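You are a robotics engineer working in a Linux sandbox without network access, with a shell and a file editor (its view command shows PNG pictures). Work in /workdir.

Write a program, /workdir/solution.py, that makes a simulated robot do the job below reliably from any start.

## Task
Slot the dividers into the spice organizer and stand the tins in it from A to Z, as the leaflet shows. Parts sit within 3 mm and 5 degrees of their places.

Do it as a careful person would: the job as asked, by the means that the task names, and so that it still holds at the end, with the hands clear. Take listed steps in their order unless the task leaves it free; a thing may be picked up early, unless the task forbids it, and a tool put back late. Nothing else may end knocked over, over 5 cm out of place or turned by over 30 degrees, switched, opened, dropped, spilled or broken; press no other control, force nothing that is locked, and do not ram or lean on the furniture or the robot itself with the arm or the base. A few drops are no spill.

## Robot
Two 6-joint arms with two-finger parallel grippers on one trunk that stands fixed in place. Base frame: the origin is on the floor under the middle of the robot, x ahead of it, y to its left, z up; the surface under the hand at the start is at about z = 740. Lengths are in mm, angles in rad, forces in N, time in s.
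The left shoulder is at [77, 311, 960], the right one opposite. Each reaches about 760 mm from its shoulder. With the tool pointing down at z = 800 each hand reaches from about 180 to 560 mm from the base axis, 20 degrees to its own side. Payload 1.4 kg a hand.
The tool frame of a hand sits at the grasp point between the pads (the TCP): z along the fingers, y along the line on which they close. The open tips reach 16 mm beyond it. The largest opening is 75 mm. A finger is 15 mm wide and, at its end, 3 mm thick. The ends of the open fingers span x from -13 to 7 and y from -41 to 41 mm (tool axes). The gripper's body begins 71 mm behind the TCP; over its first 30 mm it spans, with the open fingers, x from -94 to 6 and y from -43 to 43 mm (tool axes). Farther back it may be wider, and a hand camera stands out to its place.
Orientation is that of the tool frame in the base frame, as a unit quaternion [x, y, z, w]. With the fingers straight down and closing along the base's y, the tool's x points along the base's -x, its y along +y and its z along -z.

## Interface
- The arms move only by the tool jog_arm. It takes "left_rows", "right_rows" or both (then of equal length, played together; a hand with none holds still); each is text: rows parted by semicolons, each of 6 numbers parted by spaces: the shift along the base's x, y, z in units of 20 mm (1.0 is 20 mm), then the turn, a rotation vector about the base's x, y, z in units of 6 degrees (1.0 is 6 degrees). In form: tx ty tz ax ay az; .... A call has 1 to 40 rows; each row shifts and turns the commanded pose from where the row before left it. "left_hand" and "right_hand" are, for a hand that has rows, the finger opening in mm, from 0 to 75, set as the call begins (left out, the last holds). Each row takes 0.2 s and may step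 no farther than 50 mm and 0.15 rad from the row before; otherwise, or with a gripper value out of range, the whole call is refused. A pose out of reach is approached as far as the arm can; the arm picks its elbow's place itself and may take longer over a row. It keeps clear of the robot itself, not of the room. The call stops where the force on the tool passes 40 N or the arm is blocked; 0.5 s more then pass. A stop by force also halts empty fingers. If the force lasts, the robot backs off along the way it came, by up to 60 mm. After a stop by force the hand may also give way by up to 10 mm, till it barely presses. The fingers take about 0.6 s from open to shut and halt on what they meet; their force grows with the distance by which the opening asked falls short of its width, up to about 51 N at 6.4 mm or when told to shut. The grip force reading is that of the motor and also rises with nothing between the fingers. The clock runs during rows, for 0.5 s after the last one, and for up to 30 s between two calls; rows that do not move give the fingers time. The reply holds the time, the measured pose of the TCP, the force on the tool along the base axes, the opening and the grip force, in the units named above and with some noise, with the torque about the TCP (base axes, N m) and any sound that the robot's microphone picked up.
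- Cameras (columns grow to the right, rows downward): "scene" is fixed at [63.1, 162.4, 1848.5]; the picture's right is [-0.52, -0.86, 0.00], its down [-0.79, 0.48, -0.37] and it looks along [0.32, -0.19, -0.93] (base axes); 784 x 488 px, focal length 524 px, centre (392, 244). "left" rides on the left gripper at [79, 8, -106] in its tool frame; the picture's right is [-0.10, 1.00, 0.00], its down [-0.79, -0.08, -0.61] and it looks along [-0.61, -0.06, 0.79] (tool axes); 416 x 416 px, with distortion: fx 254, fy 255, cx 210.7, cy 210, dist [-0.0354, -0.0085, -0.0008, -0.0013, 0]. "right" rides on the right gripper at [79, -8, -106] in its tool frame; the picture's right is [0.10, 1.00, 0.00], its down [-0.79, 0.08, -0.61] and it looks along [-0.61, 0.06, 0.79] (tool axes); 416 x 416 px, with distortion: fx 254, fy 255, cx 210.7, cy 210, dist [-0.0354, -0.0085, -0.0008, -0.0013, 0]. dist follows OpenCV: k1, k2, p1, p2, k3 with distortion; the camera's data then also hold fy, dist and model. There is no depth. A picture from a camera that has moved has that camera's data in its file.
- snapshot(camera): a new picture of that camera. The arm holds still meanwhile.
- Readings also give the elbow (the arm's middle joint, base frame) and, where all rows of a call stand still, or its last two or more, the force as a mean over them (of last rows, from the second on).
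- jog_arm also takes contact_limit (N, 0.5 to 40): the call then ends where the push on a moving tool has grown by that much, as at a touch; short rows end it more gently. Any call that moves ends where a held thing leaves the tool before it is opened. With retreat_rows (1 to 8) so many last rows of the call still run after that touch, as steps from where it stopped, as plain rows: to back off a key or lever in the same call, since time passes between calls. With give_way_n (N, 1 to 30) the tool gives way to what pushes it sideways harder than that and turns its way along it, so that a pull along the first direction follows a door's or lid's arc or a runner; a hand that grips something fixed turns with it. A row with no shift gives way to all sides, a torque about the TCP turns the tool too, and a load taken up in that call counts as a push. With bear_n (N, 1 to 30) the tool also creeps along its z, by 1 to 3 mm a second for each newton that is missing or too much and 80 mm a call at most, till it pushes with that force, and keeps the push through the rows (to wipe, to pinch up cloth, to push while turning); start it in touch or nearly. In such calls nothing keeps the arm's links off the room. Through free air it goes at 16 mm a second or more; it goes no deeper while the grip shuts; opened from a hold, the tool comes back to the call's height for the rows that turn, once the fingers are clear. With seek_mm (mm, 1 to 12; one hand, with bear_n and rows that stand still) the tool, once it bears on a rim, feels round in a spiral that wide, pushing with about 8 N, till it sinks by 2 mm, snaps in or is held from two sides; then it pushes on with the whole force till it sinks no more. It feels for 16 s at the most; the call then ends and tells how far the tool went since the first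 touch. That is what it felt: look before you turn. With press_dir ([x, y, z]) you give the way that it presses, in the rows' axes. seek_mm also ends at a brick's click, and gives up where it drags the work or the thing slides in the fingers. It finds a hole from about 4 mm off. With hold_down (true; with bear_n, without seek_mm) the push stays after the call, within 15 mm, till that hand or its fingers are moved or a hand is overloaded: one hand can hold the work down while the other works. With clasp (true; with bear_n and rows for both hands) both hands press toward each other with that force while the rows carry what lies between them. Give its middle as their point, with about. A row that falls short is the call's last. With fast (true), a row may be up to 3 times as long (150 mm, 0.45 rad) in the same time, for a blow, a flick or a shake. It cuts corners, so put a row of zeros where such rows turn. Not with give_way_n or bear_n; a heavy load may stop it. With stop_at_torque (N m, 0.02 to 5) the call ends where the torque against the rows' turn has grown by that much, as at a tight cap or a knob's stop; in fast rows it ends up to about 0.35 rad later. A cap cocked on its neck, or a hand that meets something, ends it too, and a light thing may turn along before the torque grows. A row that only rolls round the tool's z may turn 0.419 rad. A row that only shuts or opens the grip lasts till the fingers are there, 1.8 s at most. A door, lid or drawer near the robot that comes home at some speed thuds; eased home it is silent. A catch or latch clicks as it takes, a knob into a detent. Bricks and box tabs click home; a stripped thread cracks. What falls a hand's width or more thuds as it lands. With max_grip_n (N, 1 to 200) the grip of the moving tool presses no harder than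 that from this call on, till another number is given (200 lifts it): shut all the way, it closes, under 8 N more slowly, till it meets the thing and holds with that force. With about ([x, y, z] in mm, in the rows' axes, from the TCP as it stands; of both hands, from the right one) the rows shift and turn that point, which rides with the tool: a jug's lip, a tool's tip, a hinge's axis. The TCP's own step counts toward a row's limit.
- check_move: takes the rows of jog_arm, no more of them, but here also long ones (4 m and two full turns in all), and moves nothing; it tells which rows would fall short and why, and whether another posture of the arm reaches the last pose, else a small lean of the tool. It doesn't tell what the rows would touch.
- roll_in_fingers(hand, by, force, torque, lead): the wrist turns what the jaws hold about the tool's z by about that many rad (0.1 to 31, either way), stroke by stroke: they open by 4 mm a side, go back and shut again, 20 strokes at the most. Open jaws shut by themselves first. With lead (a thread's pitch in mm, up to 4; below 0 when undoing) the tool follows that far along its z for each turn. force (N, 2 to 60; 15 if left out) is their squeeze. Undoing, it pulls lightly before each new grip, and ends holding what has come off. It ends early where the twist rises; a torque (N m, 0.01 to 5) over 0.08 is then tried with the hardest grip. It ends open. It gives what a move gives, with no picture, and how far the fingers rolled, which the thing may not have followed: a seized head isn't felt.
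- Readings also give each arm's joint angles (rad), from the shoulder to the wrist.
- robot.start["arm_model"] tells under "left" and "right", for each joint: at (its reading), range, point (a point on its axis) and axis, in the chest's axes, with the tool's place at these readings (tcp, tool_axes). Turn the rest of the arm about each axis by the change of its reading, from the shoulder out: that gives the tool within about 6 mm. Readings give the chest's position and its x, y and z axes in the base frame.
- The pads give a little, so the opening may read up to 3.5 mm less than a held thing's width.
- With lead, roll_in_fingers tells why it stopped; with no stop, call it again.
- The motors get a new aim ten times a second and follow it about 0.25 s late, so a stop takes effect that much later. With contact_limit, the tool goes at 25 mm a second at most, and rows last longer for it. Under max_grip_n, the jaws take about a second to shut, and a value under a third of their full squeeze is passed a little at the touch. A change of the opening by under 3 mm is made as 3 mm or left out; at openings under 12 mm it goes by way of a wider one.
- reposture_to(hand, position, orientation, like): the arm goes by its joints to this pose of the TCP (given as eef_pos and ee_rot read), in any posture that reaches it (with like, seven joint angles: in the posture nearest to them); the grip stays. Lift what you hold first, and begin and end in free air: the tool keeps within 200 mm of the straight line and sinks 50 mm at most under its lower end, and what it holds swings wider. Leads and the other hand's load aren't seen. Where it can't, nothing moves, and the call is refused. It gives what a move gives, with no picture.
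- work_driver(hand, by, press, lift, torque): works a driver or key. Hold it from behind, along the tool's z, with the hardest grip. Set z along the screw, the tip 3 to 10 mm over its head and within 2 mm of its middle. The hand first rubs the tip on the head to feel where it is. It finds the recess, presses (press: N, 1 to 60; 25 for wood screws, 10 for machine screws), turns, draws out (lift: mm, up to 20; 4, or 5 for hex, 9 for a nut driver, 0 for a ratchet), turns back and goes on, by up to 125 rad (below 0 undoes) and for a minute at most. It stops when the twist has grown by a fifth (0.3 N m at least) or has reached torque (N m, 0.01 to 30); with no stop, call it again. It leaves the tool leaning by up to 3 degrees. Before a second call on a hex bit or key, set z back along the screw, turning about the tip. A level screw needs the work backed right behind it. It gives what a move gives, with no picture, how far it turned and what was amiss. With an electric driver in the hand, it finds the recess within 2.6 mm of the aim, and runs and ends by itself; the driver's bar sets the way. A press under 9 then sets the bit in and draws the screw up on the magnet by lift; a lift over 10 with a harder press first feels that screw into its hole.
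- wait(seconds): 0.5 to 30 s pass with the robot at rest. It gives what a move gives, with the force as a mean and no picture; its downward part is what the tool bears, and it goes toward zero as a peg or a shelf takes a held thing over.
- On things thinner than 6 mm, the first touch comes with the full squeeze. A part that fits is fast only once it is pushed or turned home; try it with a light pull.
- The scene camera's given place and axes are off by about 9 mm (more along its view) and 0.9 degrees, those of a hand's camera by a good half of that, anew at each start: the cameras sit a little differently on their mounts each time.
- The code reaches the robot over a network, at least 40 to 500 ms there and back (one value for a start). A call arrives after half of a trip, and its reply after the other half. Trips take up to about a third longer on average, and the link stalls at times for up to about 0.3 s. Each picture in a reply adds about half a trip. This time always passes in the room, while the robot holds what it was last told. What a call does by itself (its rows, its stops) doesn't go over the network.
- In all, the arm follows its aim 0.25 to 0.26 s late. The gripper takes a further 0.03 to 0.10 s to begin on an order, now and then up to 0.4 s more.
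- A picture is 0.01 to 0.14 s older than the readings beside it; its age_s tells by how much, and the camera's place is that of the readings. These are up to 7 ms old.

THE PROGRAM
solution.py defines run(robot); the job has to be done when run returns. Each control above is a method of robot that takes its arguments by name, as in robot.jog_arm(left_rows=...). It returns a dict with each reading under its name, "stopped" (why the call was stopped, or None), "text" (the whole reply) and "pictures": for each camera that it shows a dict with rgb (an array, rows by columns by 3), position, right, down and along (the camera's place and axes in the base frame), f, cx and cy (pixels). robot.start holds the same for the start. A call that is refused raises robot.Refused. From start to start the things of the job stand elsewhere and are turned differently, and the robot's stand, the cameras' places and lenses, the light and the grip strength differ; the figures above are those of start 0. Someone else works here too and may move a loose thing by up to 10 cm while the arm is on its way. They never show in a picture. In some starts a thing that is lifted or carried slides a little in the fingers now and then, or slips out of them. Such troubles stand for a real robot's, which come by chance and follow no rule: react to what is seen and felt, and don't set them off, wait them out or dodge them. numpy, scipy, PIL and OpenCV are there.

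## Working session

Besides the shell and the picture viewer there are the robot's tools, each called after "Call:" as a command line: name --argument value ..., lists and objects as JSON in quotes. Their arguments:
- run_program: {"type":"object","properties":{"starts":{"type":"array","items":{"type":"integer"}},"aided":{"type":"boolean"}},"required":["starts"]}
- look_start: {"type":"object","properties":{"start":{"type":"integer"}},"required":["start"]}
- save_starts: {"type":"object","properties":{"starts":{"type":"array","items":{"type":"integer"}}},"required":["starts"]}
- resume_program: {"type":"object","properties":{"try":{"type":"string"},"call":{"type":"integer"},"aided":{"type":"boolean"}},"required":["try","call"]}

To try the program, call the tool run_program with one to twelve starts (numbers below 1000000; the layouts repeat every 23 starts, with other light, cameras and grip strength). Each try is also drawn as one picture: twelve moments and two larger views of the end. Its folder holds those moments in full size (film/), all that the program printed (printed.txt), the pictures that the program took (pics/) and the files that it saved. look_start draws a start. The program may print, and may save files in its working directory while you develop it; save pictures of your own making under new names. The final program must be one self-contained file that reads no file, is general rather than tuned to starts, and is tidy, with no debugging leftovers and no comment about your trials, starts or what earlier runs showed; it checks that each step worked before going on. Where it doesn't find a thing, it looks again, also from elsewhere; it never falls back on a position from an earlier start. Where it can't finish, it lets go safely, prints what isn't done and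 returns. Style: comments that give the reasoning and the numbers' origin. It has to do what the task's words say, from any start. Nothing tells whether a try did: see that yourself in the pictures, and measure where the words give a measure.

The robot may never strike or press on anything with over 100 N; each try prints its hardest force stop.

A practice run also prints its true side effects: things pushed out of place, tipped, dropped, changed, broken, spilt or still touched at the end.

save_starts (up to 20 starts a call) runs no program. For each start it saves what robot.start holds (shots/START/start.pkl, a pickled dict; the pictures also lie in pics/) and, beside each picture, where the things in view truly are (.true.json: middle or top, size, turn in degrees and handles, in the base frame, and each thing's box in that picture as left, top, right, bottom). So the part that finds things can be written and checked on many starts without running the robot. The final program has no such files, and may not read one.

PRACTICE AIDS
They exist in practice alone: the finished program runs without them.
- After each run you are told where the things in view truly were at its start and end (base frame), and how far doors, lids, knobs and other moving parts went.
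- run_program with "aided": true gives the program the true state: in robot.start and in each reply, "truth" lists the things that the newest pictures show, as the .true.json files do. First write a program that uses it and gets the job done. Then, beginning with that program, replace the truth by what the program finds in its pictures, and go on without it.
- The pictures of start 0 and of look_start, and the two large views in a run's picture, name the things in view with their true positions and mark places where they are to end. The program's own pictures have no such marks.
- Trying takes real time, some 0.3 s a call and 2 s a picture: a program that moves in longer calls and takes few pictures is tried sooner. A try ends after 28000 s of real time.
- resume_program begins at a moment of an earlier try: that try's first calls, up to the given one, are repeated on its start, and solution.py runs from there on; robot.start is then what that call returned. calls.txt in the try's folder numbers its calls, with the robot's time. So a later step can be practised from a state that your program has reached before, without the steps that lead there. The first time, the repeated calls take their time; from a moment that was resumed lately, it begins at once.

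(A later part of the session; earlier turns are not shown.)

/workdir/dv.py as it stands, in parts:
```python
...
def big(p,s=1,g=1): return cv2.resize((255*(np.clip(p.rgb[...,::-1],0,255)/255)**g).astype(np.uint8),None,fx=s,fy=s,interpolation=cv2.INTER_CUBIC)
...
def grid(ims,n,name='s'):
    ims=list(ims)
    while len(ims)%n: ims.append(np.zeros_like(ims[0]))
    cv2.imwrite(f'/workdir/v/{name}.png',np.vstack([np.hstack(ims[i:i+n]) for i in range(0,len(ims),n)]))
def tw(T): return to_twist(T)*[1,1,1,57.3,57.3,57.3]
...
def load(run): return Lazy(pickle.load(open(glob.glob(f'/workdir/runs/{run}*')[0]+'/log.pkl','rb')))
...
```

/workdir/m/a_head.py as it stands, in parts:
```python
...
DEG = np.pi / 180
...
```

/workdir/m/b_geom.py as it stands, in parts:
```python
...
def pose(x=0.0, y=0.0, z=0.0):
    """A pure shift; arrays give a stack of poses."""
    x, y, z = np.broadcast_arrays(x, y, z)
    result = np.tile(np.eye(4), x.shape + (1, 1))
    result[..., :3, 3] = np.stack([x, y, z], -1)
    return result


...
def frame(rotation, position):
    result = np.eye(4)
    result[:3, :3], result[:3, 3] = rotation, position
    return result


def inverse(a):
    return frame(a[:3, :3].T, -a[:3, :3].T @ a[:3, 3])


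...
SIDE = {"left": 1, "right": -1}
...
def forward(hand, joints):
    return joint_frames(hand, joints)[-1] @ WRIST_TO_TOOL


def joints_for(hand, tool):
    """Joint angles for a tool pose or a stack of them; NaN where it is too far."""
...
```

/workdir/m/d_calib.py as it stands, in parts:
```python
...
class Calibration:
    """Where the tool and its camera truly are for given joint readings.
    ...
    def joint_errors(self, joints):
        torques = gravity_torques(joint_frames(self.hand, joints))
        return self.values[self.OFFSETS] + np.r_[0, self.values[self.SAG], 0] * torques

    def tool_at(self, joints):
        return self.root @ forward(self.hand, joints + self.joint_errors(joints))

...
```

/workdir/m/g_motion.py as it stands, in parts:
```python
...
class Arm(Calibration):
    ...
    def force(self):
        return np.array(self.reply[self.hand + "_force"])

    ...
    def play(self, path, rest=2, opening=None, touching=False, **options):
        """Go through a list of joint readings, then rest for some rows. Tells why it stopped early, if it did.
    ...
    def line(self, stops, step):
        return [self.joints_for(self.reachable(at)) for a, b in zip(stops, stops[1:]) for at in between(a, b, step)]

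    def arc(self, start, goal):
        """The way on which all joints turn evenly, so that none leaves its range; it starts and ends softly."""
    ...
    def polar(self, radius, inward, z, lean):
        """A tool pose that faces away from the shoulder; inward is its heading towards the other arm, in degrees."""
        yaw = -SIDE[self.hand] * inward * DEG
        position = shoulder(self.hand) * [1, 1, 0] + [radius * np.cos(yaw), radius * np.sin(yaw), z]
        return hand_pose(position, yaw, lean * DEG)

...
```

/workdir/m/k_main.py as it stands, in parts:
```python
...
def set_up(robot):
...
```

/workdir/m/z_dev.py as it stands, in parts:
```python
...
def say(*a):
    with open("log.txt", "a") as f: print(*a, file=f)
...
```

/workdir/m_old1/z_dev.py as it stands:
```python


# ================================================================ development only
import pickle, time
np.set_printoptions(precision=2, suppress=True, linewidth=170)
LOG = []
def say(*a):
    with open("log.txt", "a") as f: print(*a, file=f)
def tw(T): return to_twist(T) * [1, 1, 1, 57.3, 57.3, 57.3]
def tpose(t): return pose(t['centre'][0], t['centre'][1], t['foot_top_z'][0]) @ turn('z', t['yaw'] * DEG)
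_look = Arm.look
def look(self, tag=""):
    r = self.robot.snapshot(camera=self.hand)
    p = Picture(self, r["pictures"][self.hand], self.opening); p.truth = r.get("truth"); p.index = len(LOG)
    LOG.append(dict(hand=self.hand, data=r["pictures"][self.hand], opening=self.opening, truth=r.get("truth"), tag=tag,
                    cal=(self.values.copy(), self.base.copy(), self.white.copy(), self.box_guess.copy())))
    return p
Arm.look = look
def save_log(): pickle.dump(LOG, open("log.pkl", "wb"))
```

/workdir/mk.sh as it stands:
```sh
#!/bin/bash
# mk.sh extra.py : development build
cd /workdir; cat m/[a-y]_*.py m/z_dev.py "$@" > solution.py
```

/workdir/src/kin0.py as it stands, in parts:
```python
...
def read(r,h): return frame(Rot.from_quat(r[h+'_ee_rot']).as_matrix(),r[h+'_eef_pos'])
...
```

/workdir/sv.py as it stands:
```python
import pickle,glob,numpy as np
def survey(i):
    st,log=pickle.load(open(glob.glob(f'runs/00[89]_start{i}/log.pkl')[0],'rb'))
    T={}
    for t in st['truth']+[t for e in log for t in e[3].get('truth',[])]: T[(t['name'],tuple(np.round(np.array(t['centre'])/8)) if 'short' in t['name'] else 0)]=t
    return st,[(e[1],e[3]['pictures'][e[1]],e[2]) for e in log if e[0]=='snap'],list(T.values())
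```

```bash
cd /workdir && cat m/h_survey.py m/d_calib.py; cat t71.py
```

```text
# ---------------------------------------------------------------- looking over the table

# Tool poses (radius, heading inward, height, lean) that are safe before anything is known, and whose
# pictures together show an arm's half of the table.
SWEEP = ((190, -30, 1000, 0), (190, 30, 1000, 0), (330, 28, 1020, 10), (430, 22, 1020, 25),
         (430, -2, 1020, 25), (430, -26, 1020, 25), (330, -22, 1020, 10), (270, -52, 1000, 0))
# Views of the organizer (distance, aside, lean) that bend every joint differently.
CLOSE_VIEWS = ((260, 50, 0), (230, 70, 25), (240, 0, 30), (240, -60, 20), (240, -50, 0))


def calibrate(arm):
    """Sweep over the table, then look closely at the organizer. Returns the pictures."""
    arm.forget()
    arm.other.park()
    pictures = []
    for view in SWEEP:
        arm.travel(arm.polar(*view), opening=75)
        pictures.append(arm.look())
    arm.learn_white(pictures)
    arm.learn_fingers(pictures)
    scores, guesses = zip(*[guess_box(picture.develop()) for picture in pictures])
    distant = [picture for picture, score in zip(pictures, scores) if score > 250]      # a whole organizer scores 800
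    if not distant:
        raise Trouble(f"the {arm.hand} hand does not see the organizer")
    arm.box_guess = guesses[np.argmax(scores)]
    close = [arm.view(arm.box[:3, 3] + [0, 0, 40], *view) for view in CLOSE_VIEWS]
    close = [picture for picture in close if picture is not None]
    if len(close) < 4 or np.sort(arm.learn_box(close, distant))[1] < 0.3:
        raise Trouble(f"the {arm.hand} hand's pictures of the organizer do not agree")
    say('CAL', arm.hand, np.round([f.share for f in arm.box_fits.values()], 2), arm.values[:6] / DEG, round(arm.values[16], 1))
    return pictures + close


def line_up(left, right):
    """Shift each arm's world so that both have the organizer at one place, and return that place."""
    shift, angle = (right.box - left.box)[:3, 3], wrapped(heading_of(right.box) - heading_of(left.box), np.pi)
    say('LINEUP', shift, angle / DEG)
    if np.linalg.norm(shift) > 40 or abs(angle) > 6 * DEG:       # more than the joints' offsets can explain
        raise Trouble("the organizer was moved between the two arms' looks")
    box = pose(*shift / 2) @ left.box @ turn("z", angle / 2)
    for arm in (left, right):
        arm.base = box @ turn("z", np.pi * np.round((heading_of(arm.box) - heading_of(box)) / np.pi)) @ inverse(arm.box)
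    return box


def assign(parts, places, votes):
    """Give the places that were found to the parts that match them best. Votes has a row for each place.

    A part most likely stands where it stood; it takes good evidence to move one that nobody misses.
    """
    trust = [3 if part.pose is not None and apart(part.pose, place) < 16 else 1 if part.lost else 0.4
             for place in places for part in parts]
    scores = np.reshape(np.ravel(votes) * trust, (len(places), len(parts)))
    for at, which in zip(*linear_sum_assignment(-scores)):
        if scores[at, which] > 0.1:
            if parts[which].lost or apart(parts[which].pose, places[at]) > 8: say('  SEEN', parts[which].name, places[at][:3, 3], 'vote', round(np.reshape(votes, scores.shape)[at, which], 2), 'other', np.delete(np.reshape(votes, scores.shape)[at], which).max(initial=0).round(2), '' if parts[which].pose is None else round(apart(parts[which].pose, places[at])))
            parts[which].pose, parts[which].lost = places[at], False


def notice_tins(bench, pictures):
    """Bring the places of the loose tins that these pictures show up to date."""
    tins = [part for part in bench.parts if part.shape is TIN_SHAPE]
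    loose = [k for k, tin in enumerate(tins) if tin.home is None and (tin.lost or not lies(tin.pose))]
    sightings = [seen for seen in merged(pictures, [sight_tins(picture, bench.leaflet) for picture in pictures])
                 if all(tin.home is None or apart(tin.pose, seen.pose) > 25 for tin in tins)]
    assign([tins[k] for k in loose], [seen.pose for seen in sightings], [seen.votes[loose] for seen in sightings])


def notice_dividers(bench, pictures):
    """The same for the loose dividers; the long one first, since a piece of it looks like a short one."""
    grid, wood = red_wood_map(pictures)
    wood[within(bench.box, BOX_HALF + 8, grid)] = 0
    for shape in (LONG_SHAPE, SHORT_SHAPE):
        loose = [part for part in bench.parts if part.shape is shape and part.home is None]
        found = find_dividers(pictures, grid, wood, shape, len(loose))
        assign(loose, [place for place, _ in found], [[vote] * len(loose) for _, vote in found])
        for part in loose:
            if not part.lost:
                wood[within(part.pose, shape.half + 10, grid)] = 0


def nearest_arm(arms, point):
    return min(arms, key=lambda arm: np.linalg.norm(point - shoulder(arm.hand)))


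def look_around(arms, point, asides=(55, 0, -55)):
    """Pictures of a place from several sides."""
    pictures = [nearest_arm(arms, point).view(point, 290, aside, 10) for aside in asides]
    return [picture for picture in pictures if picture is not None]


def survey(arms, bench):
    """Calibrate both arms and find all things."""
    bench.box = None
    pictures = [picture for arm in arms for picture in calibrate(arm)]
    box = line_up(*arms)
    pictures = [picture.develop() for picture in pictures]
    bench.move_box(plate_side(pictures, box))
    bench.leaflet, bench.bare = find_leaflet(pictures), plain_table(pictures)
    notice_tins(bench, pictures)
    notice_dividers(bench, pictures)
    # The short dividers stand close behind each other and hide one another from most sides.
    shorts = [part for part in bench.parts if part.shape is SHORT_SHAPE and not part.lost]
    if 0 < len(shorts) < len(GROOVES):
        middle = np.median([part.pose[:3, 3] for part in shorts], 0) + [0, 0, DIVIDER_HEIGHT / 2]
        notice_dividers(bench, pictures + look_around(arms, middle))


def notice_lying(arms, bench, tin, pictures, refuted):
    """Look for a toppled tin on the table and on the organizer, and check the likeliest places from close by."""
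    spice, solids, found = list(SPICES).index(tin.name.split()[0]), bench.solids(but=[tin]), []
    for picture, level in product(pictures, (TABLE_Z + TRAY_FLOOR / 2, TABLE_Z + BOX_RIM)):
        for guess in lying_candidates(picture, level):
            middle = apply(guess, TIN_MIDDLE)
            sight_line = np.linspace(middle, picture.camera[:3, 3], 60)
            if (within(bench.box, BOX_HALF, middle) == (level > TABLE_Z + TRAY_FLOOR)
                    and min(solid.distance(sight_line).min() for solid in solids) > 0):
                found.append(sight_lying(picture, guess))
    for seen in sorted(found, key=lambda seen: -seen.votes[spice]):
        middle = apply(seen.pose, TIN_MIDDLE)
        if seen.votes[spice] < 0.25 or any(np.linalg.norm(middle - place) < 30 for place in refuted):
            continue
        picture = nearest_arm(arms, middle).view(middle, 200, 0, 5)
        if picture is not None:
            near = sight_lying(picture, seen.pose, search=True)
            places = near.pose, near.pose @ OTHER_END_UP
            seams = [seam_at(picture, place) for place in places]
            say('  LYING', middle, seen.votes[spice].round(2), near.votes[spice].round(2), np.round(seams, 2))
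            if near.votes[spice] > 0.2 and max(seams) > 2.5 * min(seams) + 0.03:
                tin.pose, tin.lost = places[np.argmax(seams)], False
                return
        refuted.append(middle)


def search(arms, bench, part):
    """Look for a part where it was last seen, then all over the table."""
    last = (bench.box if part.pose is None else part.pose)[:3, 3] * [1, 1, 0] + [0, 0, TABLE_Z + 30]
    points = np.array(list(product((310, 470, 630), range(-620, 480, 155), [TABLE_Z + 30])))
    pictures, refuted = [], []
    for point in [None] * (part.pose is not None) + sorted(points, key=lambda point: np.linalg.norm(point - last)):
        new = look_around(arms, last) if point is None else look_around(arms, point, asides=[0])
        pictures += new
        if new and part.shape is TIN_SHAPE:
            notice_tins(bench, new)
            if part.lost:
                notice_lying(arms, bench, part, new, refuted)
        elif new:
            notice_dividers(bench, pictures)
        if not part.lost:
            return
    raise Missing(f"the {part.name} is nowhere to be seen")


def box_shape(bench, but=None):
    """The organizer with what sits in it."""
    contents = []
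    for part in bench.parts:
        if part.home is not None and part is not but:
            square = pose(*part.home[:3, 3]) if part.shape is TIN_SHAPE else part.home
            corners = apply(square, corners_of((*-part.shape.half, 0), (*part.shape.half, part.shape.height)))
            contents.append((corners.min(0), corners.max(0)))
    return BoxShape(contents)


def locate_box(picture, bench, shift=3.0):
    """The organizer's pose as this picture has it, small tilts included: they make up for the arm's errors."""
    box, fit = locate(picture, bench.box, box_shape(bench), spread_of((shift, shift, 2), (0.5, 0.5, shift / 4)))
    if fit.share < 0.2 or fit.support < 30:
        raise BoxMoved("the organizer is not where it was")
    return box


def find_box_again(arms, bench):
    """Look for the organizer after somebody has moved it. It is taken not to have been turned round."""
    arm = next((arm for arm in arms if arm.part is not None), nearest_arm(arms, bench.box[:3, 3]))
    for aside in (0, 40, -40):
        picture = arm.view(bench.box[:3, 3], 400, aside, 0)
        guess = None if picture is None else guess_box(picture)[1]
        if guess is None:
            continue
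        guess = guess @ turn("z", np.pi * np.round((heading_of(bench.box) - heading_of(guess)) / np.pi))
        box, fit = locate(picture, guess, box_shape(bench), spread_of((8, 8, 2), (0.5, 0.5, 3)))
        if fit.share > 0.3:
            return bench.move_box(box)
    raise Trouble("the organizer is nowhere to be seen")


# ---------------------------------------------------------------- calibration of an arm

class Calibration:
    """Where the tool and its camera truly are for given joint readings.

    The unknowns: an offset of each joint, the sag of four joints under load, the camera's seat on
    its mount, the arm's height over the table, and the organizer's place (x, y, heading).
    """
    OFFSETS, SAG, SEAT, HEIGHT, BOX = slice(0, 6), slice(6, 10), slice(10, 16), 16, slice(17, 20)
    PRIOR = np.r_[np.array([1, 1, 1, 3, 3, 3]) * DEG, np.array([0.15, 0.15, 0.6, 0.6]) * DEG,
                  3, 3, 6, np.full(3, 0.5 * DEG), 5, 40, 40, 8 * DEG]
    JOINT_PLAY = 0.08 * DEG      # what the model leaves unexplained from one pose to the next

    def __init__(self, hand):
        self.hand = hand
        self.forget()

    def forget(self):
        self.values, self.covariance = np.zeros(len(self.PRIOR)), np.diag(self.PRIOR ** 2)
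        self.base = np.eye(4)            # lines this arm's world up with the other arm's
        self.white = np.ones(3)
        self.finger_fit, self.box_guess, self.box_fits = None, np.eye(4), {}

    @property
    def mount(self):
        return nominal_mount(self.hand) @ from_twist(self.values[self.SEAT])

    @property
    def root(self):
        return self.base @ pose(z=self.values[self.HEIGHT])

    @property
    def box(self):
        x, y, heading = self.values[self.BOX]
        return self.base @ self.box_guess @ pose(x, y) @ turn("z", heading)

    def joint_errors(self, joints):
        torques = gravity_torques(joint_frames(self.hand, joints))
        return self.values[self.OFFSETS] + np.r_[0, self.values[self.SAG], 0] * torques

    def tool_at(self, joints):
        return self.root @ forward(self.hand, joints + self.joint_errors(joints))

    def joints_for(self, tool):
        """The joint readings at which the tool truly has this pose (or stack of poses)."""
        true = joints_for(self.hand, inverse(self.root) @ tool)
        if true.ndim > 1:        # near enough for a check of reach
            return true - self.values[self.OFFSETS]
        return true - self.joint_errors(true - self.joint_errors(true))

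    def sensitivity(self, joints, thing):
        """How the unknowns, and single joints, shift the camera against a thing, as twists in the thing's frame."""
        frames = joint_frames(self.hand, joints + self.joint_errors(joints))
        seen = inverse(thing) @ self.root
        by_joint = np.transpose([adjoint(seen @ at)[:, 3 + "xyz".index(axis)] for at, axis in zip(frames, JOINT_AXES)])
        by_seat = adjoint(seen @ frames[-1] @ WRIST_TO_TOOL @ self.mount)
        by_box = -np.eye(6)[:, [0, 1, 5]]
        return np.c_[by_joint, (by_joint * gravity_torques(frames))[:, 1:5], by_seat, np.eye(6)[:, 2], by_box], by_joint

    def box_spread(self, joints):
        """How far the organizer may appear from where it is expected, in the form that fit_edges takes."""
        slopes, _ = self.sensitivity(joints, self.box)
        return np.linalg.cholesky(slopes @ self.covariance @ slopes.T + spread_of(1.5, 0.4) ** 2)

    def solve(self):
        """Robust least squares over the fit of the fingers and all fits of the organizer."""
        for _ in range(6):
            terms = []
            if self.finger_fit is not None:
                slopes = np.zeros((6, len(self.values)))
                slopes[:, self.SEAT] = adjoint(self.mount)
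                terms.append((to_twist(self.mount @ self.finger_fit.pose), slopes, self.finger_fit,
                              spread_of(0.3, 0.2) ** 2))
            for picture, fit in self.box_fits.items():
                slopes, by_joint = self.sensitivity(picture.joints, self.box)
                error = to_twist(inverse(self.box) @ self.tool_at(picture.joints) @ self.mount @ fit.pose)
                terms.append((error, slopes, fit, by_joint @ by_joint.T * self.JOINT_PLAY ** 2))
            normal, pull = np.diag(self.PRIOR ** -2.0), -self.values / self.PRIOR ** 2
            for error, slopes, fit, floor in terms:
                noise = np.linalg.inv(fit.information + np.linalg.inv(spread_of(50, 20) ** 2)) + floor
                doubt = error @ np.linalg.solve(noise + slopes @ self.covariance @ slopes.T, error)
                weight = np.linalg.inv(noise) / max(1, doubt / 25)
                normal += slopes.T @ weight @ slopes
                pull -= slopes.T @ weight @ error
            self.covariance = np.linalg.inv(normal)
            self.values = self.values + self.covariance @ pull

    def learn_white(self, pictures):
        """The table is grey and fills most of the work area, so its median colour gives the cast."""
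        x, y = np.meshgrid(np.arange(250, 800, 10), np.arange(-650, 450, 10))
        colours = []
        for picture in pictures:
            pixels = picture.pixels_of(np.stack([x, y, np.full(x.shape, TABLE_Z)], -1))
            colours.append(picture.sample(pixels, picture.raw)[picture.shows(pixels)])
        ratios = colour_ratios(np.vstack(colours))
        cast = np.median(ratios, 0)
        for width in (0.2, 0.12, 0.08):
            cast = np.median(ratios[np.linalg.norm(ratios - cast, axis=1) < width], 0)
        self.white = np.exp([-cast[0], 0, cast[1]])

    def learn_fingers(self, pictures):
        """In the mean of several pictures only the fingers stay sharp; they show the camera's seat."""
        mean = copy(pictures[0])
        mean.rgb, mean.covered = np.mean([p.develop().rgb for p in pictures], 0), np.zeros_like(mean.covered)
        guess = inverse(nominal_mount(self.hand))
        spread = adjoint(inverse(guess)) @ np.diag(self.PRIOR[self.SEAT])
        fit = fit_edges(mean, guess, FingerShape(mean.opening), spread, search=True)
        if fit.share > 0.4:
            self.finger_fit = fit
            self.solve()

    def fit_box(self, picture, search):
        spread = self.box_spread(picture.joints) if search else spread_of(0.4, 0.1)
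        return fit_edges(picture, inverse(picture.develop().camera) @ self.box, EMPTY_BOX, spread, search,
                         reaches=(10, 6, 4, 3, 2, 2) if search else (3, 2))

    def learn_box(self, close, distant):
        """Learn from pictures of the empty organizer. Returns the share of its edges that each close one confirms.

        A single picture may fit a wrong pose well and mislead the others. So each close one gets its turn
        to come first, and each picture is fitted once more against what the others say.
        """
        prior, outcomes = (self.values, self.covariance), []
        for first in range(len(close)):
            (self.values, self.covariance), self.box_fits = prior, {}
            for picture in 2 * (close[first:] + close[:first] + distant):
                if self.box_fits.pop(picture, None):
                    self.solve()
                fit = self.fit_box(picture, search=True)
                if fit.support > 90 and fit.share > 0.33:
                    self.box_fits[picture] = fit
                    self.solve()
            outcomes.append(([self.fit_box(picture, search=False).share for picture in close], self.values, self.covariance))
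            say('  cal', first, np.round(outcomes[-1][0], 2), len(self.box_fits), self.values[:6] / DEG)
            if min(outcomes[-1][0]) > 0.42:
                break
        shares, self.values, self.covariance = max(outcomes, key=lambda outcome: sum(outcome[0]))
        return np.array(shares)
# kinematic dry run of the whole job on all layouts
from dv import *
from multiprocessing import Pool
def fake_play(self,path,rest=2,opening=None,touching=False,**o):
    if len(path):
        if not np.isfinite(path).all() or path[-1][2]<-1.3: raise Trouble(f"the {self.hand} arm cannot reach")
        self.minroom=min(getattr(self,'minroom',9),joint_room(np.array(path)).min())
        self.command=forward(self.hand,path[-1])
    self.reply=dict(self.reply);h=self.hand
    self.reply[h+'_eef_pos']=self.command[:3,3];self.reply[h+'_ee_rot']=Rotation.from_matrix(self.command[:3,:3]).as_quat()
    if opening is not None: self.reply[h+'_gripper_width']=opening
Arm.play=fake_play
Arm.look=lambda self: True
def scene(i):
    f=f'/tmp/scene{i}.pkl'
    if not os.path.exists(f):
        A,P,T=calibrated(i);P=P['left']+P['right'];arms,bench=set_up(R0);bench.move_box(tpose(T[0]))
        bench.leaflet,bench.bare=find_leaflet(P),plain_table(P);notice_tins(bench,P);notice_dividers(bench,P)
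        sh=[t for t in T if 'short' in t['name']]
        for p in bench.parts:
            c=[t for t in T if t['name']==p.name]
            if 'short' in p.name: c=sh[bench.parts.index(p):]
            if c: p.pose=tpose(c[0])
        pickle.dump((bench.box,bench.leaflet,bench.bare,[p.pose for p in bench.parts]),open(f,'wb'))
    return pickle.load(open(f,'rb'))
def one(a):
    i,seed=a;rng=np.random.default_rng(seed*100+i)
    arms,bench=set_up(R0);box,bench.leaflet,bench.bare,poses=scene(i)
    J=pose(*rng.normal(size=2)*5*(seed>0))
    bench.move_box(J@box);bench.leaflet=J@bench.leaflet
    for p,q in zip(bench.parts,poses):
        if q is not None: p.pose,p.lost=J@q,False
    for arm in arms:
        if seed: arm.values[:6]=rng.normal(size=6)*np.array([.3,.5,.5,2.5,2,2])*DEG
        arm.park()
    out=[];t0=time.time()
    for part,(_,home0) in zip(bench.parts,steps_of(bench)):
        if part.pose is None: continue
        s='';how=HANDLING[part.shape]
        for k in range(8):
            try:
                m=plan(arms,bench,part,home0);arm=m.arm;home=inverse(bench.box)@m.goal
                s+=f"{arm.hand[0]}{lean_of(m.grip)/DEG:.0f}"
                if part.home is not None:
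                    arm.travel(arm.raised(m.goal@m.grip));part.done=True;break
                if arm.part is None:
                    part.tried.append(m.start@m.grip)
                    hover=arm.raised(m.start@m.grip)
                    if lean_of(m.grip)>32*DEG:
                        first=viewpoint(arm,apply(m.start,(0,0,50)),200,yaw_of(hover),25*DEG,bench.solids())
                        if first is not None: arm.travel(first,opening=how.wide)
                        else: s+='v'
                    arm.travel(hover,opening=how.wide);arm.slide(m.start@m.grip);arm.grip(2*part.shape.half[1])
                    b=joints_for(arm.hand,arm.command)[2]+1.33
                    if b<.4: s+=f'b{b:.2f}'
                    arm.part,arm.held=part,inverse(m.grip);arm.rise()
                part.tried.append(m.goal@m.grip)
                if not m.final:
                    arm.travel(arm.raised(m.goal@m.grip));arm.slide(m.goal@m.grip);let_go(arm,how.wide);s+='>';continue
                if part.shape is TIN_SHAPE: arm.travel(arm.raised(m.goal@m.grip))
                else:
                    arm.travel(m.goal@pose(z=SLOT_DEPTH+18)@m.grip);post_watcher(arm,m.goal,16)
                    w=arm.other;v=apply(inverse(m.goal),(w.tool@w.mount)[:3,3])-[0,0,45]
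                    s+=f'w{np.arctan2(abs(v[0]),abs(v[1]))/DEG:.0f}/{np.linalg.norm(v):.0f}'*int(np.arctan2(abs(v[0]),abs(v[1]))>33*DEG or np.linalg.norm(v)>380)
                arm.slide(m.goal@m.grip);let_go(arm,how.narrow,home)
                if part.shape is not TIN_SHAPE or lean_of(m.grip)<27*DEG: part.done=True;break
                s+='.'
            except Trouble as e:
                s+='['+str(e)[:24]+']'
                for x in arms: x.rise()
        if not part.done:
            s+='FAIL';part.home=home0;bench.move_box(bench.box)
            for x in arms: x.part=None
        out.append(s)
    n=0
    for arm,x in product(arms,(-85,85)):
        try: n+=arm.view(apply(bench.box,(x,0,TIN_HEIGHT)),230,0,5) is not None
        except Trouble as e: out.append('[insp '+str(e)[:20]+']')
    odd=[f'{p.name[:3]}:{s[:110]}' for p,s in zip(bench.parts+[Part('---',None)]*4,out) if any(c in s for c in '[Fwbv>')]
    return f'{i%23}/{seed} {time.time()-t0:.0f}s i{n} room {min(a.minroom for a in arms):.2f} '+' '.join(odd)
if __name__=='__main__':
    jobs=[(23+i,s) for i in eval(sys.argv[1]) for s in eval(sys.argv[2])]
    print('\n'.join(Pool(2).map(one,jobs,1)))
```

```bash
cd /workdir && cat dv.py | head -40; cat > t72.py <<'E'
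from dv import *
import glob
rows=[]
for f in glob.glob('runs/0[34]*/calls.pkl'):
    for hand,want,got,F,M,touch,rest in pickle.load(open(f,'rb')):
        j=joints_for(hand,got); b=j[2]+1.3306
        if not touch and (not np.isfinite(b) or b<0.9): rows.append((np.nan_to_num(b),np.linalg.norm(F),rest))
R=np.array(rows)
for lo,hi in ((0,.15),(.15,.25),(.25,.35),(.35,.45),(.45,.6),(.6,.9)):
    s=R[(R[:,0]>=lo)&(R[:,0]<hi)]
    print(lo,hi,len(s),np.sort(s[:,1])[::-1][:8].round(0))
E
python t72.py; grep -n -i -E "pepper|!!" runs/040_start4/log.txt | head -20 | cut -c1-200
```

```text
import os;os.environ['OPENBLAS_NUM_THREADS']='1'
import glob,pickle,sys,time
for f in sorted(glob.glob('/workdir/m/[a-y]_*.py')): exec(compile(open(f).read(),f,'exec'))
np.set_printoptions(precision=2,suppress=True,linewidth=190)
cv2.setNumThreads(1)
from sv import survey
def big(p,s=1,g=1): return cv2.resize((255*(np.clip(p.rgb[...,::-1],0,255)/255)**g).astype(np.uint8),None,fx=s,fy=s,interpolation=cv2.INTER_CUBIC)
def dots(im,uv,s=1,col=(0,255,0),r=10):
    for u in np.reshape(uv,(-1,2)):
        if abs(u).max()<3000: cv2.circle(im,(int((u[0]+.5)*s*16-8),int((u[1]+.5)*s*16-8)),r,col,-1,cv2.LINE_AA,4)
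def show(im,p,T,shape,s=1,col=(0,255,0),r=10): dots(im,p.project(apply(T,shape.edges(inverse(T)[:3,3])[:,0])),s,col,r)
def txt(im,t,at=(4,16)): cv2.putText(im,str(t),at,0,.5,(0,0,0),3);cv2.putText(im,str(t),at,0,.5,(0,255,255),1)
def grid(ims,n,name='s'):
    ims=list(ims)
    while len(ims)%n: ims.append(np.zeros_like(ims[0]))
    cv2.imwrite(f'/workdir/v/{name}.png',np.vstack([np.hstack(ims[i:i+n]) for i in range(0,len(ims),n)]))
def tw(T): return to_twist(T)*[1,1,1,57.3,57.3,57.3]
def tpose(t): return pose(t['centre'][0],t['centre'][1],t['foot_top_z'][0])@turn('z',t['yaw']*DEG)
def calibrated(i):
    st,V,T=survey(i);C=pickle.load(open('/workdir/cal.pkl','rb'))[i];A={};P={}
    for h in C:
        c=A[h]=Calibration(h);c.values,c.base,c.white,c.box_guess=C[h]
        P[h]=[Picture(c,p,r[h+'_gripper_width']) for cam,p,r in V if cam==h]
    return A,P,T
class Lazy:
    def __init__(self,L): self.L=L;self.c={}
    def __len__(self): return len(self.L)
    def __iter__(self): return (self.make(k) for k in range(len(self.L)))
    def make(self,k):
        e=self.L[k];c=Calibration(e['hand']);c.values,c.base,c.white,c.box_guess=e['cal']
        p=Picture(c,e['data'],e['opening']);p.truth=e['truth'];p.tag=e['tag'];p.e=e;p.index=k;return p
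    def __getitem__(self,k):
        if isinstance(k,slice): return [self[i] for i in range(len(self.L))[k]]
        if k not in self.c: self.c[k]=self.make(k)
        return self.c[k]
    def tagged(self,t): return (self.make(k) for k,e in enumerate(self.L) if e['tag'].startswith(t))
def load(run): return Lazy(pickle.load(open(glob.glob(f'/workdir/runs/{run}*')[0]+'/log.pkl','rb')))
def checkpoint(*a): pass
SAID=[]
def say(*a): SAID.append(a)
0 0.15 4 [5. 4. 2. 2.]
0.15 0.25 9 [7. 7. 6. 5. 5. 4. 3. 2.]
0.25 0.35 20 [11. 10.  9.  6.  6.  6.  5.  4.]
0.35 0.45 39 [10.  7.  7.  6.  6.  6.  5.  5.]
0.45 0.6 88 [7. 6. 6. 5. 5. 5. 5. 5.]
0.6 0.9 397 [10.  9.  9.  8.  8.  8.  7.  7.]
29:  SEEN pepper tin [737.23 372.38 741.81] vote 0.12 other 0.05 
878:CHECKPOINT 728 pepper tin pic 256 t 1296
879:PLAN pepper tin left lean 50 x 0.0 cost 4.5 True [737.23 372.38]
880:  SEEN pepper tin [750.9  370.8  733.06] vote 0.48 other 0.01 14
883:!! stop 734 stopped in row 2 (left hand): the force on the tool passed its limit at 40 N (the readings are from after the stop); the commanded pose is now the mea
886:!! stop 737 stopped in row 5 (left hand): the force on the tool passed its limit at 40 N (the readings are from after the stop); the commanded pose is now the mea
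887:!! at call 737 z [737.74 370.92 806.  ] the left arm cannot reach | stopped in row 5 (left hand): the force on the tool passed its limit at 40 N (the readings are from after the stop); the command
889:!! at call 737 z [737.74 370.92 806.  ] the left arm cannot reach | stopped in row 5 (left hand): the force on the tool passed its limit at 40 N (the readings are from after the stop); the command
891:!! at call 737 z [737.74 370.92 806.  ] the left arm cannot reach | stopped in row 5 (left hand): the force on the tool passed its limit at 40 N (the readings are from after the stop); the command
893:!! at call 737 z [737.74 370.92 806.  ] the left arm cannot reach | stopped in row 5 (left hand): the force on the tool passed its limit at 40 N (the readings are from after the stop); the command
895:!! at call 737 z [737.74 370.92 806.  ] the left arm cannot reach | stopped in row 5 (left hand): the force on the tool passed its limit at 40 N (the readings are from after the stop); the command
897:!! at call 737 z [737.74 370.92 806.  ] the left arm cannot reach | stopped in row 5 (left hand): the force on the tool passed its limit at 40 N (the readings are from after the stop); the command
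899:!! at call 737 z [737.74 370.92 806.  ] the left arm cannot reach | stopped in row 5 (left hand): the force on the tool passed its limit at 40 N (the readings are from after the stop); the command
901:!! at call 737 z [737.74 370.92 806.  ] the left arm cannot reach | stopped in row 5 (left hand): the force on the tool passed its limit at 40 N (the readings are from after the stop); the command
903:!! at call 737 z [737.74 370.92 806.  ] the left arm cannot reach | stopped in row 5 (left hand): the force on the tool passed its limit at 40 N (the readings are from after the stop); the command
905:!! at call 737 z [737.74 370.92 806.  ] the left arm cannot reach | stopped in row 5 (left hand): the force on the tool passed its limit at 40 N (the readings are from after the stop); the command
907:!! at call 737 z [737.74 370.92 806.  ] the left arm cannot reach | stopped in row 5 (left hand): the force on the tool passed its limit at 40 N (the readings are from after the stop); the command
909:!! at call 737 z [737.74 370.92 806.  ] the left arm cannot reach | stopped in row 5 (left hand): the force on the tool passed its limit at 40 N (the readings are from after the stop); the command
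911:TROUBLE GIVEN UP pepper tin
915:!! at call 738 z [737.74 370.92 806.  ] the left arm cannot reach | stopped in row 5 (left hand): the force on the tool passed its limit at 40 N (the readings are from after the stop); the command
```

```bash
cd /workdir && sed -n 879,886p runs/040_start4/log.txt | cut -c1-160; grep -E "^#73[0-9]" runs/040_start4/moves.txt | cut -c1-140; cat > t73.py <<'E'
from dv import *
C=pickle.load(open('runs/040_start4/calls.pkl','rb'))
for k,(hand,want,got,F,M,touch,rest) in enumerate(C):
    j=joints_for(hand,got);w=joints_for(hand,want)
    if hand=='left' and not j[2]>-0.85: print(k,(j[2]+1.3306).round(2),(w[2]+1.3306).round(2),got[:3,3],F)
C=pickle.load(open('runs/040_start14/calls.pkl','rb'))
for k,(hand,want,got,F,M,touch,rest) in enumerate(C):
    j=joints_for(hand,got);w=joints_for(hand,want)
    if not j[2]>-0.95: print(k,hand,(j[2]+1.3306).round(2),(w[2]+1.3306).round(2),got[:3,3],F)
E
python t73.py
```

```text
PLAN pepper tin left lean 50 x 0.0 cost 4.5 True [737.23 372.38]
  SEEN pepper tin [750.9  370.8  733.06] vote 0.48 other 0.01 14
  SEEN turmeric tin [627.13 409.57 741.84] vote 0.19 other 0.0 9
   sight 257 0.36 33 [-6.95 -1.78 -1.26]
!! stop 734 stopped in row 2 (left hand): the force on the tool passed its limit at 40 N (the readings are from after the stop); the commanded pose is now the m
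   sight 258 0.37 44 [-1.34  1.36 -2.62]
  at grasp [ 9.   -1.93 20.53 -0.34 -1.79 -0.02]
!! stop 737 stopped in row 5 (left hand): the force on the tool passed its limit at 40 N (the readings are from after the stop); the commanded pose is now the m
#731 1304 l travel 4  lag [-0.5 -0.5  1.7] 0.2 F [-5.9 -0.1  0.7] w 55.6  
#733 1306 l take 3  lag [ -2.9  -1.6 -11.2] 1.2 F [-4.5  0.  -4. ] w 55.6  
#734 1307 l take 4  lag [-5.4 -1.3 17.3] 1.8 F [ 8.7  0.6 -1.5] w 55.6 stopped in row 2 (left hand): the force on the tool passed its limit 
#736 1309 l take 0  lag [0.3 0.1 0.6] 0.3 F [-5.1 -0.2  0.1] w 38.2  stops so far: 1, the hardest at 40 N
#737 1310 l take 5 T lag [ -7.   -0.5 -17.9] 2.3 F [ 9.6  1.2 -2. ] w 38.2 stopped in row 5 (left hand): the force on the tool passed its li
#738 1316 r travel 21  lag [ 0.6 -0.6  0.9] 0.1 F [ 0.5  0.  -1. ] w 48.7  stops so far: 2, the hardest at 40 N
9 0.38 0.42 [ 391.4 -115.   915.4] [-2.8  4.  -1. ]
12 0.47 0.45 [463.  -57.2 888.2] [ 2.9 -2.   0.7]
13 0.41 0.42 [442.2 -74.1 898.8] [ 4.4 -3.4  0.8]
456 0.41 0.41 [696.2 356.7 894.4] [-6.5  0.1 -0.3]
457 0.35 0.33 [751.  370.3 884. ] [-5.9 -0.1  0.7]
458 0.28 0.27 [755.3 372.9 843.5] [-4.5  0.  -4. ]
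459 0.29 0.34 [753.2 373.2 837.1] [ 8.7  0.6 -1.5]
460 0.31 0.29 [753.5 373.3 837.7] [-5.1 -0.2  0.1]
461 0.3 0.27 [746.3 372.8 833.8] [ 9.6  1.2 -2. ]
57 right 0.34 0.32 [477.2  97.1 871.5] [-4.2 -4.4 -0.8]
213 left 0.35 0.35 [531.9 -50.7 912.2] [-4.8  2.8 -1. ]
228 right 0.18 0.16 [ 803.1 -312.4  900.5] [-4.2  0.9 -0.7]
229 right 0.21 0.22 [ 804.6 -310.5  842.7] [ 6.5 -0.5 -2.3]
230 right 0.17 0.18 [ 804.7 -310.8  807.9] [ 2.  -0.6  0.7]
231 right 0.2 0.17 [ 805.7 -310.2  809.2] [ 4.8 -0.3  0.2]
232 right 0.21 0.22 [ 803.3 -310.2  817.8] [ 7.4 -0.1 -2.5]
233 right 0.03 0.13 [ 802.  -310.7  903.8] [-0.4 -0.4 -1.9]
285 left 0.29 0.3 [612.7 152.2 905.7] [ 1.3  0.  -0.5]
292 right 0.24 0.21 [657.4  28.2 902.3] [ 0.1 -0.4  0.2]
392 left 0.26 0.29 [460.2 -77.1 929.6] [ 2.8 -2.5 -0.1]
```

```bash
cd /workdir && cat > t73.py <<'E'
from dv import *
C=pickle.load(open('runs/040_start4/calls.pkl','rb'))
st=pickle.load(open('runs/040_start4/cp728.pkl','rb'))
d=st['arms'][0];c=Calibration('left');c.values,c.base=d['values'],d['base']
print(c.values[:6]/DEG,c.values[6:10]/DEG,c.values[10:17])
for k in range(456,462):
    hand,want,got,F,M,touch,rest=C[k]
    j=joints_for(hand,got);e=c.joint_errors(j);T=c.tool_at(j)
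    print(k,j,e/DEG,T[:3,3],c.joints_for(T),M)
E
python t73.py; grep -n -E "^ *73[3-7]" runs/040_start4/calls.txt | cut -c1-420; ls runs/040_start4 | head -30 | tr '\n' ' '
```

```text
[ 0.09 -0.11 -0.31  5.33  0.63 -0.03] [ 0.08 -0.02  0.5   0.48] [-3.14 -3.89 13.33 -0.   -0.01  0.   -3.69]
456 [ 0.07  1.09 -0.92 -0.93  0.11  0.16] [ 0.09  0.93 -0.43  5.86  0.61 -0.03] [686.88 355.13 871.29] [ 0.07  1.09 -0.92 -0.93  0.11  0.16] [0.0, 0.0, 0.0]
457 [ 0.08  1.21 -0.98 -1.21  0.13  0.12] [ 0.09  0.99 -0.44  5.98  0.61 -0.03] [744.17 368.63 854.95] [ 0.08  1.21 -0.98 -1.21  0.13  0.12] [-0.01, -0.08, 0.0]
458 [ 0.08  1.32 -1.05 -1.23  0.13  0.12] [ 0.09  1.01 -0.44  5.97  0.61 -0.03] [747.49 371.08 814.58] [ 0.08  1.32 -1.05 -1.23  0.13  0.12] [-0.03, 0.03, -0.02]
459 [ 0.08  1.32 -1.04 -1.23  0.13  0.12] [ 0.09  1.01 -0.44  5.96  0.61 -0.03] [745.16 371.34 808.44] [ 0.08  1.32 -1.04 -1.23  0.13  0.12] [-0.02, 0.06, -0.01]
460 [ 0.08  1.32 -1.02 -1.25  0.13  0.12] [ 0.09  1.01 -0.44  5.96  0.61 -0.03] [745.55 371.45 808.95] [ 0.08  1.32 -1.02 -1.25  0.13  0.12] [0.01, 0.01, 0.05]
461 [ 0.08  1.32 -1.03 -1.2   0.13  0.12] [ 0.09  1.   -0.44  5.95  0.61 -0.03] [737.74 370.92 806.  ] [ 0.08  1.32 -1.03 -1.2   0.13  0.12] [0.01, 0.05, 0.03]
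733:733 1305.7 s jog_arm
734:734 1306.7 s jog_arm
735:735 1306.8 s snapshot
736:736 1308.7 s jog_arm
737:737 1310.5 s jog_arm
calls.pkl calls.txt cp120.pkl cp150.pkl cp180.pkl cp210.pkl cp424.pkl cp458.pkl cp487.pkl cp503.pkl cp530.pkl cp558.pkl cp583.pkl cp60.pkl cp609.pkl cp676.pkl cp728.pkl cp738.pkl cp90.pkl film film.png log.pkl log.txt moves.txt pics printed.txt solution.py 
```

```bash
cd /workdir && cat > t74.py <<'E'
from dv import *
L=load('040_start4')
grid([big(L[k],1.3) for k in (256,257,258)],3)
e=L[258].e
print([ (k,p[0][:3,3].round().tolist()) for k,p in enumerate(e['parts']) if p[2] is None], e['leaflet'][:3,3])
print([(t['name'],t['centre']) for t in L[258].truth])
print(L[258].camera[:3,3])
E
python t74.py; ls runs/040_start4/film
```

```text
[(15, [757.0, 374.0, 732.0]), (16, [445.0, 403.0, 738.0]), (17, [627.0, 410.0, 742.0])] [685.66 -58.73 740.  ]
[('spice organizer', [430.0, -104.0, 764.0]), ('short divider', [448.0, 5.0, 769.0]), ('short divider', [439.0, -49.0, 769.0]), ('short divider', [430.0, -103.0, 769.0]), ('short divider', [421.0, -158.0, 769.0]), ('short divider', [412.0, -212.0, 769.0]), ('long divider', [430.0, -103.0, 769.0]), ('anise tin', [381.0, -233.0, 784.0]), ('basil tin', [391.0, -180.0, 784.0]), ('chili tin', [397.0, -126.0, 784.0]), ('dill tin', [408.0, -73.0, 784.0]), ('fennel tin', [418.0, -19.0, 784.0]), ('ginger tin', [426.0, 36.0, 784.0]), ('mace tin', [435.0, -244.0, 784.0]), ('nutmeg tin', [445.0, -190.0, 784.0]), ('oregano tin', [453.0, -134.0, 784.0])]
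[628.98 344.61 814.77]
00_0s.png
01_45s.png
02_92s.png
03_157s.png
04_225s.png
05_321s.png
06_401s.png
07_576s.png
08_802s.png
09_990s.png
10_1162s.png
11_1316s.png
```

View /workdir/v/s.png

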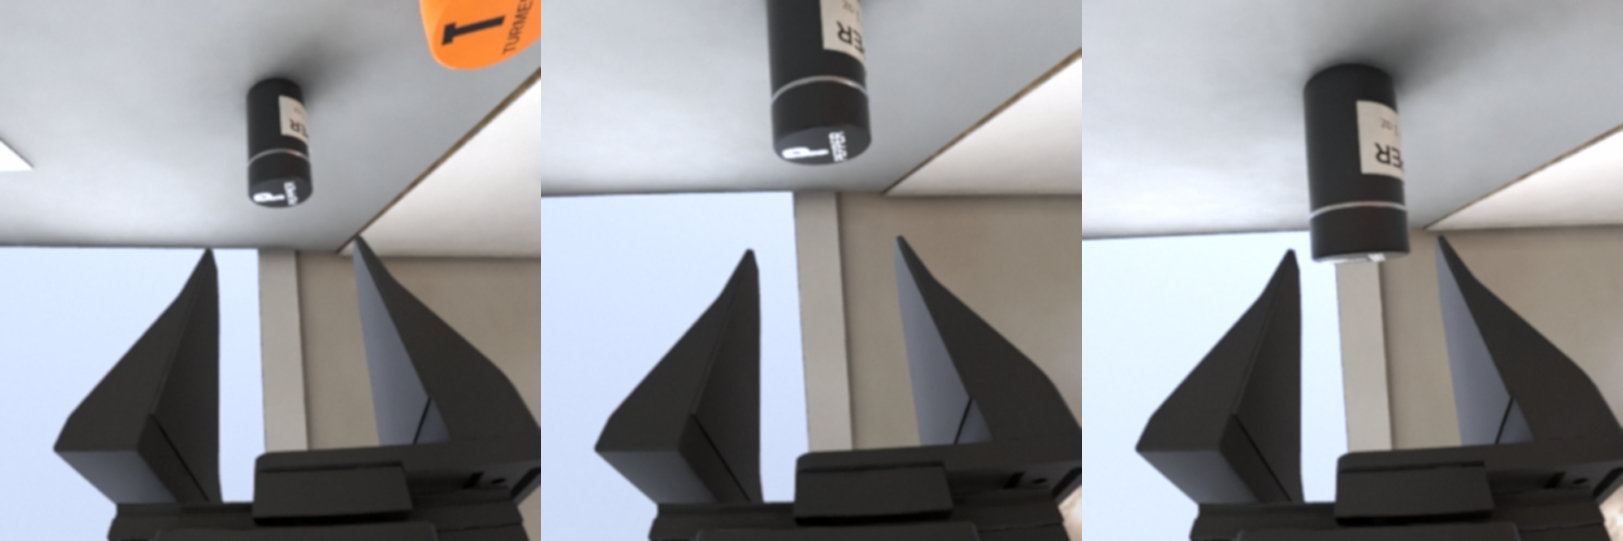

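```bash
cd /workdir && cat > t73.py <<'E'
from dv import *
def track(run):
    C=pickle.load(open(f'runs/{run}/calls.pkl','rb'));M=open(f'runs/{run}/moves.txt').read().splitlines()
    cmd={};mine={};out=[]
    for (hand,want,got,F,_,touch,rest),m in zip(C,M):
        stopped='stopped' in m or 'out of reach' in m
        if hand not in cmd: cmd[hand]=got.copy()
        else:
            a=mine[hand];c=cmd[hand];cmd[hand]=frame(want[:3,:3]@a[:3,:3].T@c[:3,:3],c[:3,3]+want[:3,3]-a[:3,3])
        out.append((m[:28],hand,cmd[hand].copy(),want,got,stopped))
        if stopped: cmd[hand]=got.copy()
        mine[hand]=want if touch and not stopped else got
    return out
bend=lambda h,T: round(joints_for(h,T)[2]+1.3306,2)
if __name__=='__main__':
  for run,rg in (('040_start4',range(453,462)),('040_start14',range(226,235))):
    o=track(run)
    for k in rg:
        m,h,c,w,g,s=o[k];print(m,'cmd',bend(h,c),'want',bend(h,w),'got',bend(h,g),(c-g)[:3,3],(tw(c@inverse(g))[3:]),s)
    d=np.array([(c-g)[:3,3] for m,h,c,w,g,s in o]);print(d.mean(0),d.std(0))
E
python t73.py
```

```text
#725 1292 r centre 1  lag [- cmd 1.59 want 1.62 got 1.62 [-5.31 13.52 -5.76] [-1.47  1.24 -0.58] False
#726 1294 r centre 0  lag [0 cmd 1.59 want 1.62 got 1.62 [-5.71 13.12 -6.06] [-1.69  1.18 -0.63] False
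#727 1296 r rise 4  lag [ 1. cmd 1.52 want 1.55 got 1.54 [-7.1  13.73 -5.35] [-1.69  1.17 -0.63] False
#729 1302 l travel 24  lag [ cmd 0.41 want 0.41 got 0.41 [-0.28  1.43 -0.47] [ 0.46  0.25 -0.14] False
#731 1304 l travel 4  lag [- cmd 0.32 want 0.33 got 0.35 [ 0.22  1.93 -2.14] [0.55 0.41 0.08] False
#733 1306 l take 3  lag [ -2 cmd 0.23 want 0.27 got 0.28 [3.13 3.5  9.08] [ 0.66 -0.75 -0.03] False
#734 1307 l take 4  lag [-5. cmd 0.31 want 0.34 got 0.29 [ 8.56  4.81 -8.22] [ 0.81 -2.59 -0.01] True
#736 1309 l take 0  lag [0.3 cmd 0.29 want 0.29 got 0.31 [-0.3 -0.1 -0.6] [-0.03  0.25 -0.  ] False
#737 1310 l take 5 T lag [ - cmd 0.25 want 0.27 got 0.3 [ 6.74  0.39 17.27] [ 0.16 -2.04 -0.03] True
[-3.17  6.85 -3.7 ] [3.54 5.68 3.88]
#373 674 r rise 4  lag [-0.1 cmd 1.13 want 1.17 got 1.17 [2.72 4.63 1.41] [ 0.14  0.34 -0.11] False
#375 679 r travel 16  lag [- cmd 0.56 want 0.61 got 0.61 [ 2.74  2.79 -0.21] [ 0.58  0.16 -0.05] False
#377 682 r travel 6  lag [ 0 cmd nan want 0.16 got 0.18 [ 2.53  4.22 -1.22] [0.35 0.51 0.38] False
#379 683 r take 4  lag [-0.2 cmd nan want 0.22 got 0.21 [2.7  4.34 0.02] [0.4  0.21 0.24] False
#380 685 r take 5  lag [-0.4 cmd nan want 0.18 got 0.17 [3.07 4.75 1.05] [ 0.44 -0.1   0.1 ] False
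#382 687 r take 0  lag [1.   cmd nan want 0.17 got 0.2 [ 2.07  4.15 -0.25] [0.35 0.73 0.07] False
#383 689 r take 5 T lag [-2. cmd nan want 0.22 got 0.21 [4.37 4.16 5.16] [ 0.35 -0.51  0.02] False
#384 691 r rise 8  lag [-1.5 cmd nan want 0.13 got 0.03 [3.62 4.71 4.54] [ 0.38 -0.5   0.18] False
#385 700 r travel 35  lag [  cmd 1.74 want 1.76 got 1.76 [2.8  4.73 1.56] [0.39 0.17 0.11] False
[1.49 1.65 0.47] [1.46 2.34 1.6 ]
```

View /workdir/runs/040_start4/film.png

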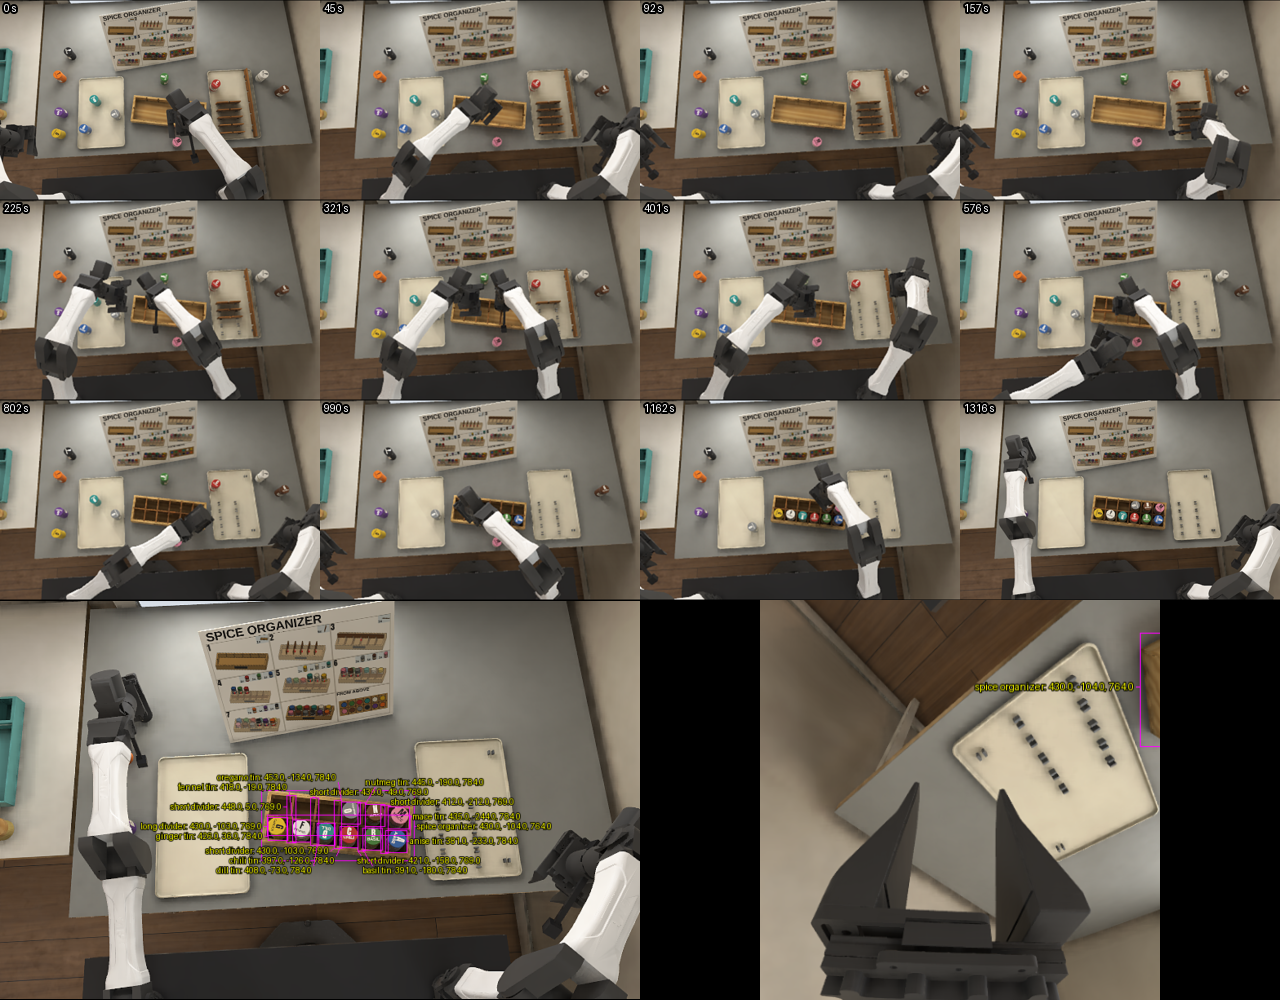

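```bash
cd /workdir && cat > x14.py <<'E'

def main(robot):
    arms, bench = set_up(robot)
    for arm in arms:
        for bend in (0.6, 0.45, 0.35, 0.28, 0.2):
            j = np.array([0.08 * SIDE[arm.hand], 1.30 - bend / 2, bend - 1.3306, 0, 0.1, 0.1]); j[3] = -50 * DEG - j[1] - j[2]
            T = forward(arm.hand, j)
            out = []
            def go(tag, path, rest=2):
                try: s = arm.play(path, rest=rest)
                except Trouble as e: s = 'T'
                b = arm.reply[arm.hand + '_joint angles'] if 0 else joints_for(arm.hand, arm.reading)[2] + 1.3306
                out.append(f"{tag}:{'STOP' if s else ''} b{b:.2f} F{arm.force[0]:.0f} lag{(arm.reading - forward(arm.hand, path[-1]))[[0, 2], 3].round(0)}")
            go('arr', arm.arc(arm.aim, T), 3)
            go('dn10', arm.line([arm.aim, pose(z=-30) @ T], 10), 0)
            go('dn8', arm.line([arm.aim, pose(z=-60) @ T], 8))
            go('up3', arm.line([arm.aim, pose(z=-45) @ T], 3), 0)
            go('up12', arm.line([arm.aim, T], 12))
            go('in', arm.line([arm.aim, pose(x=-8) @ T], 8))
            go('out', arm.line([arm.aim, T], 8))
            say(arm.hand, bend, T[:3, 3].round(), ' | '.join(out))
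        arm.play(arm.arc(arm.aim, arm.polar(250, -45, 970, 0)))
E
./mk.sh x14.py
```

```text
(no output)
```

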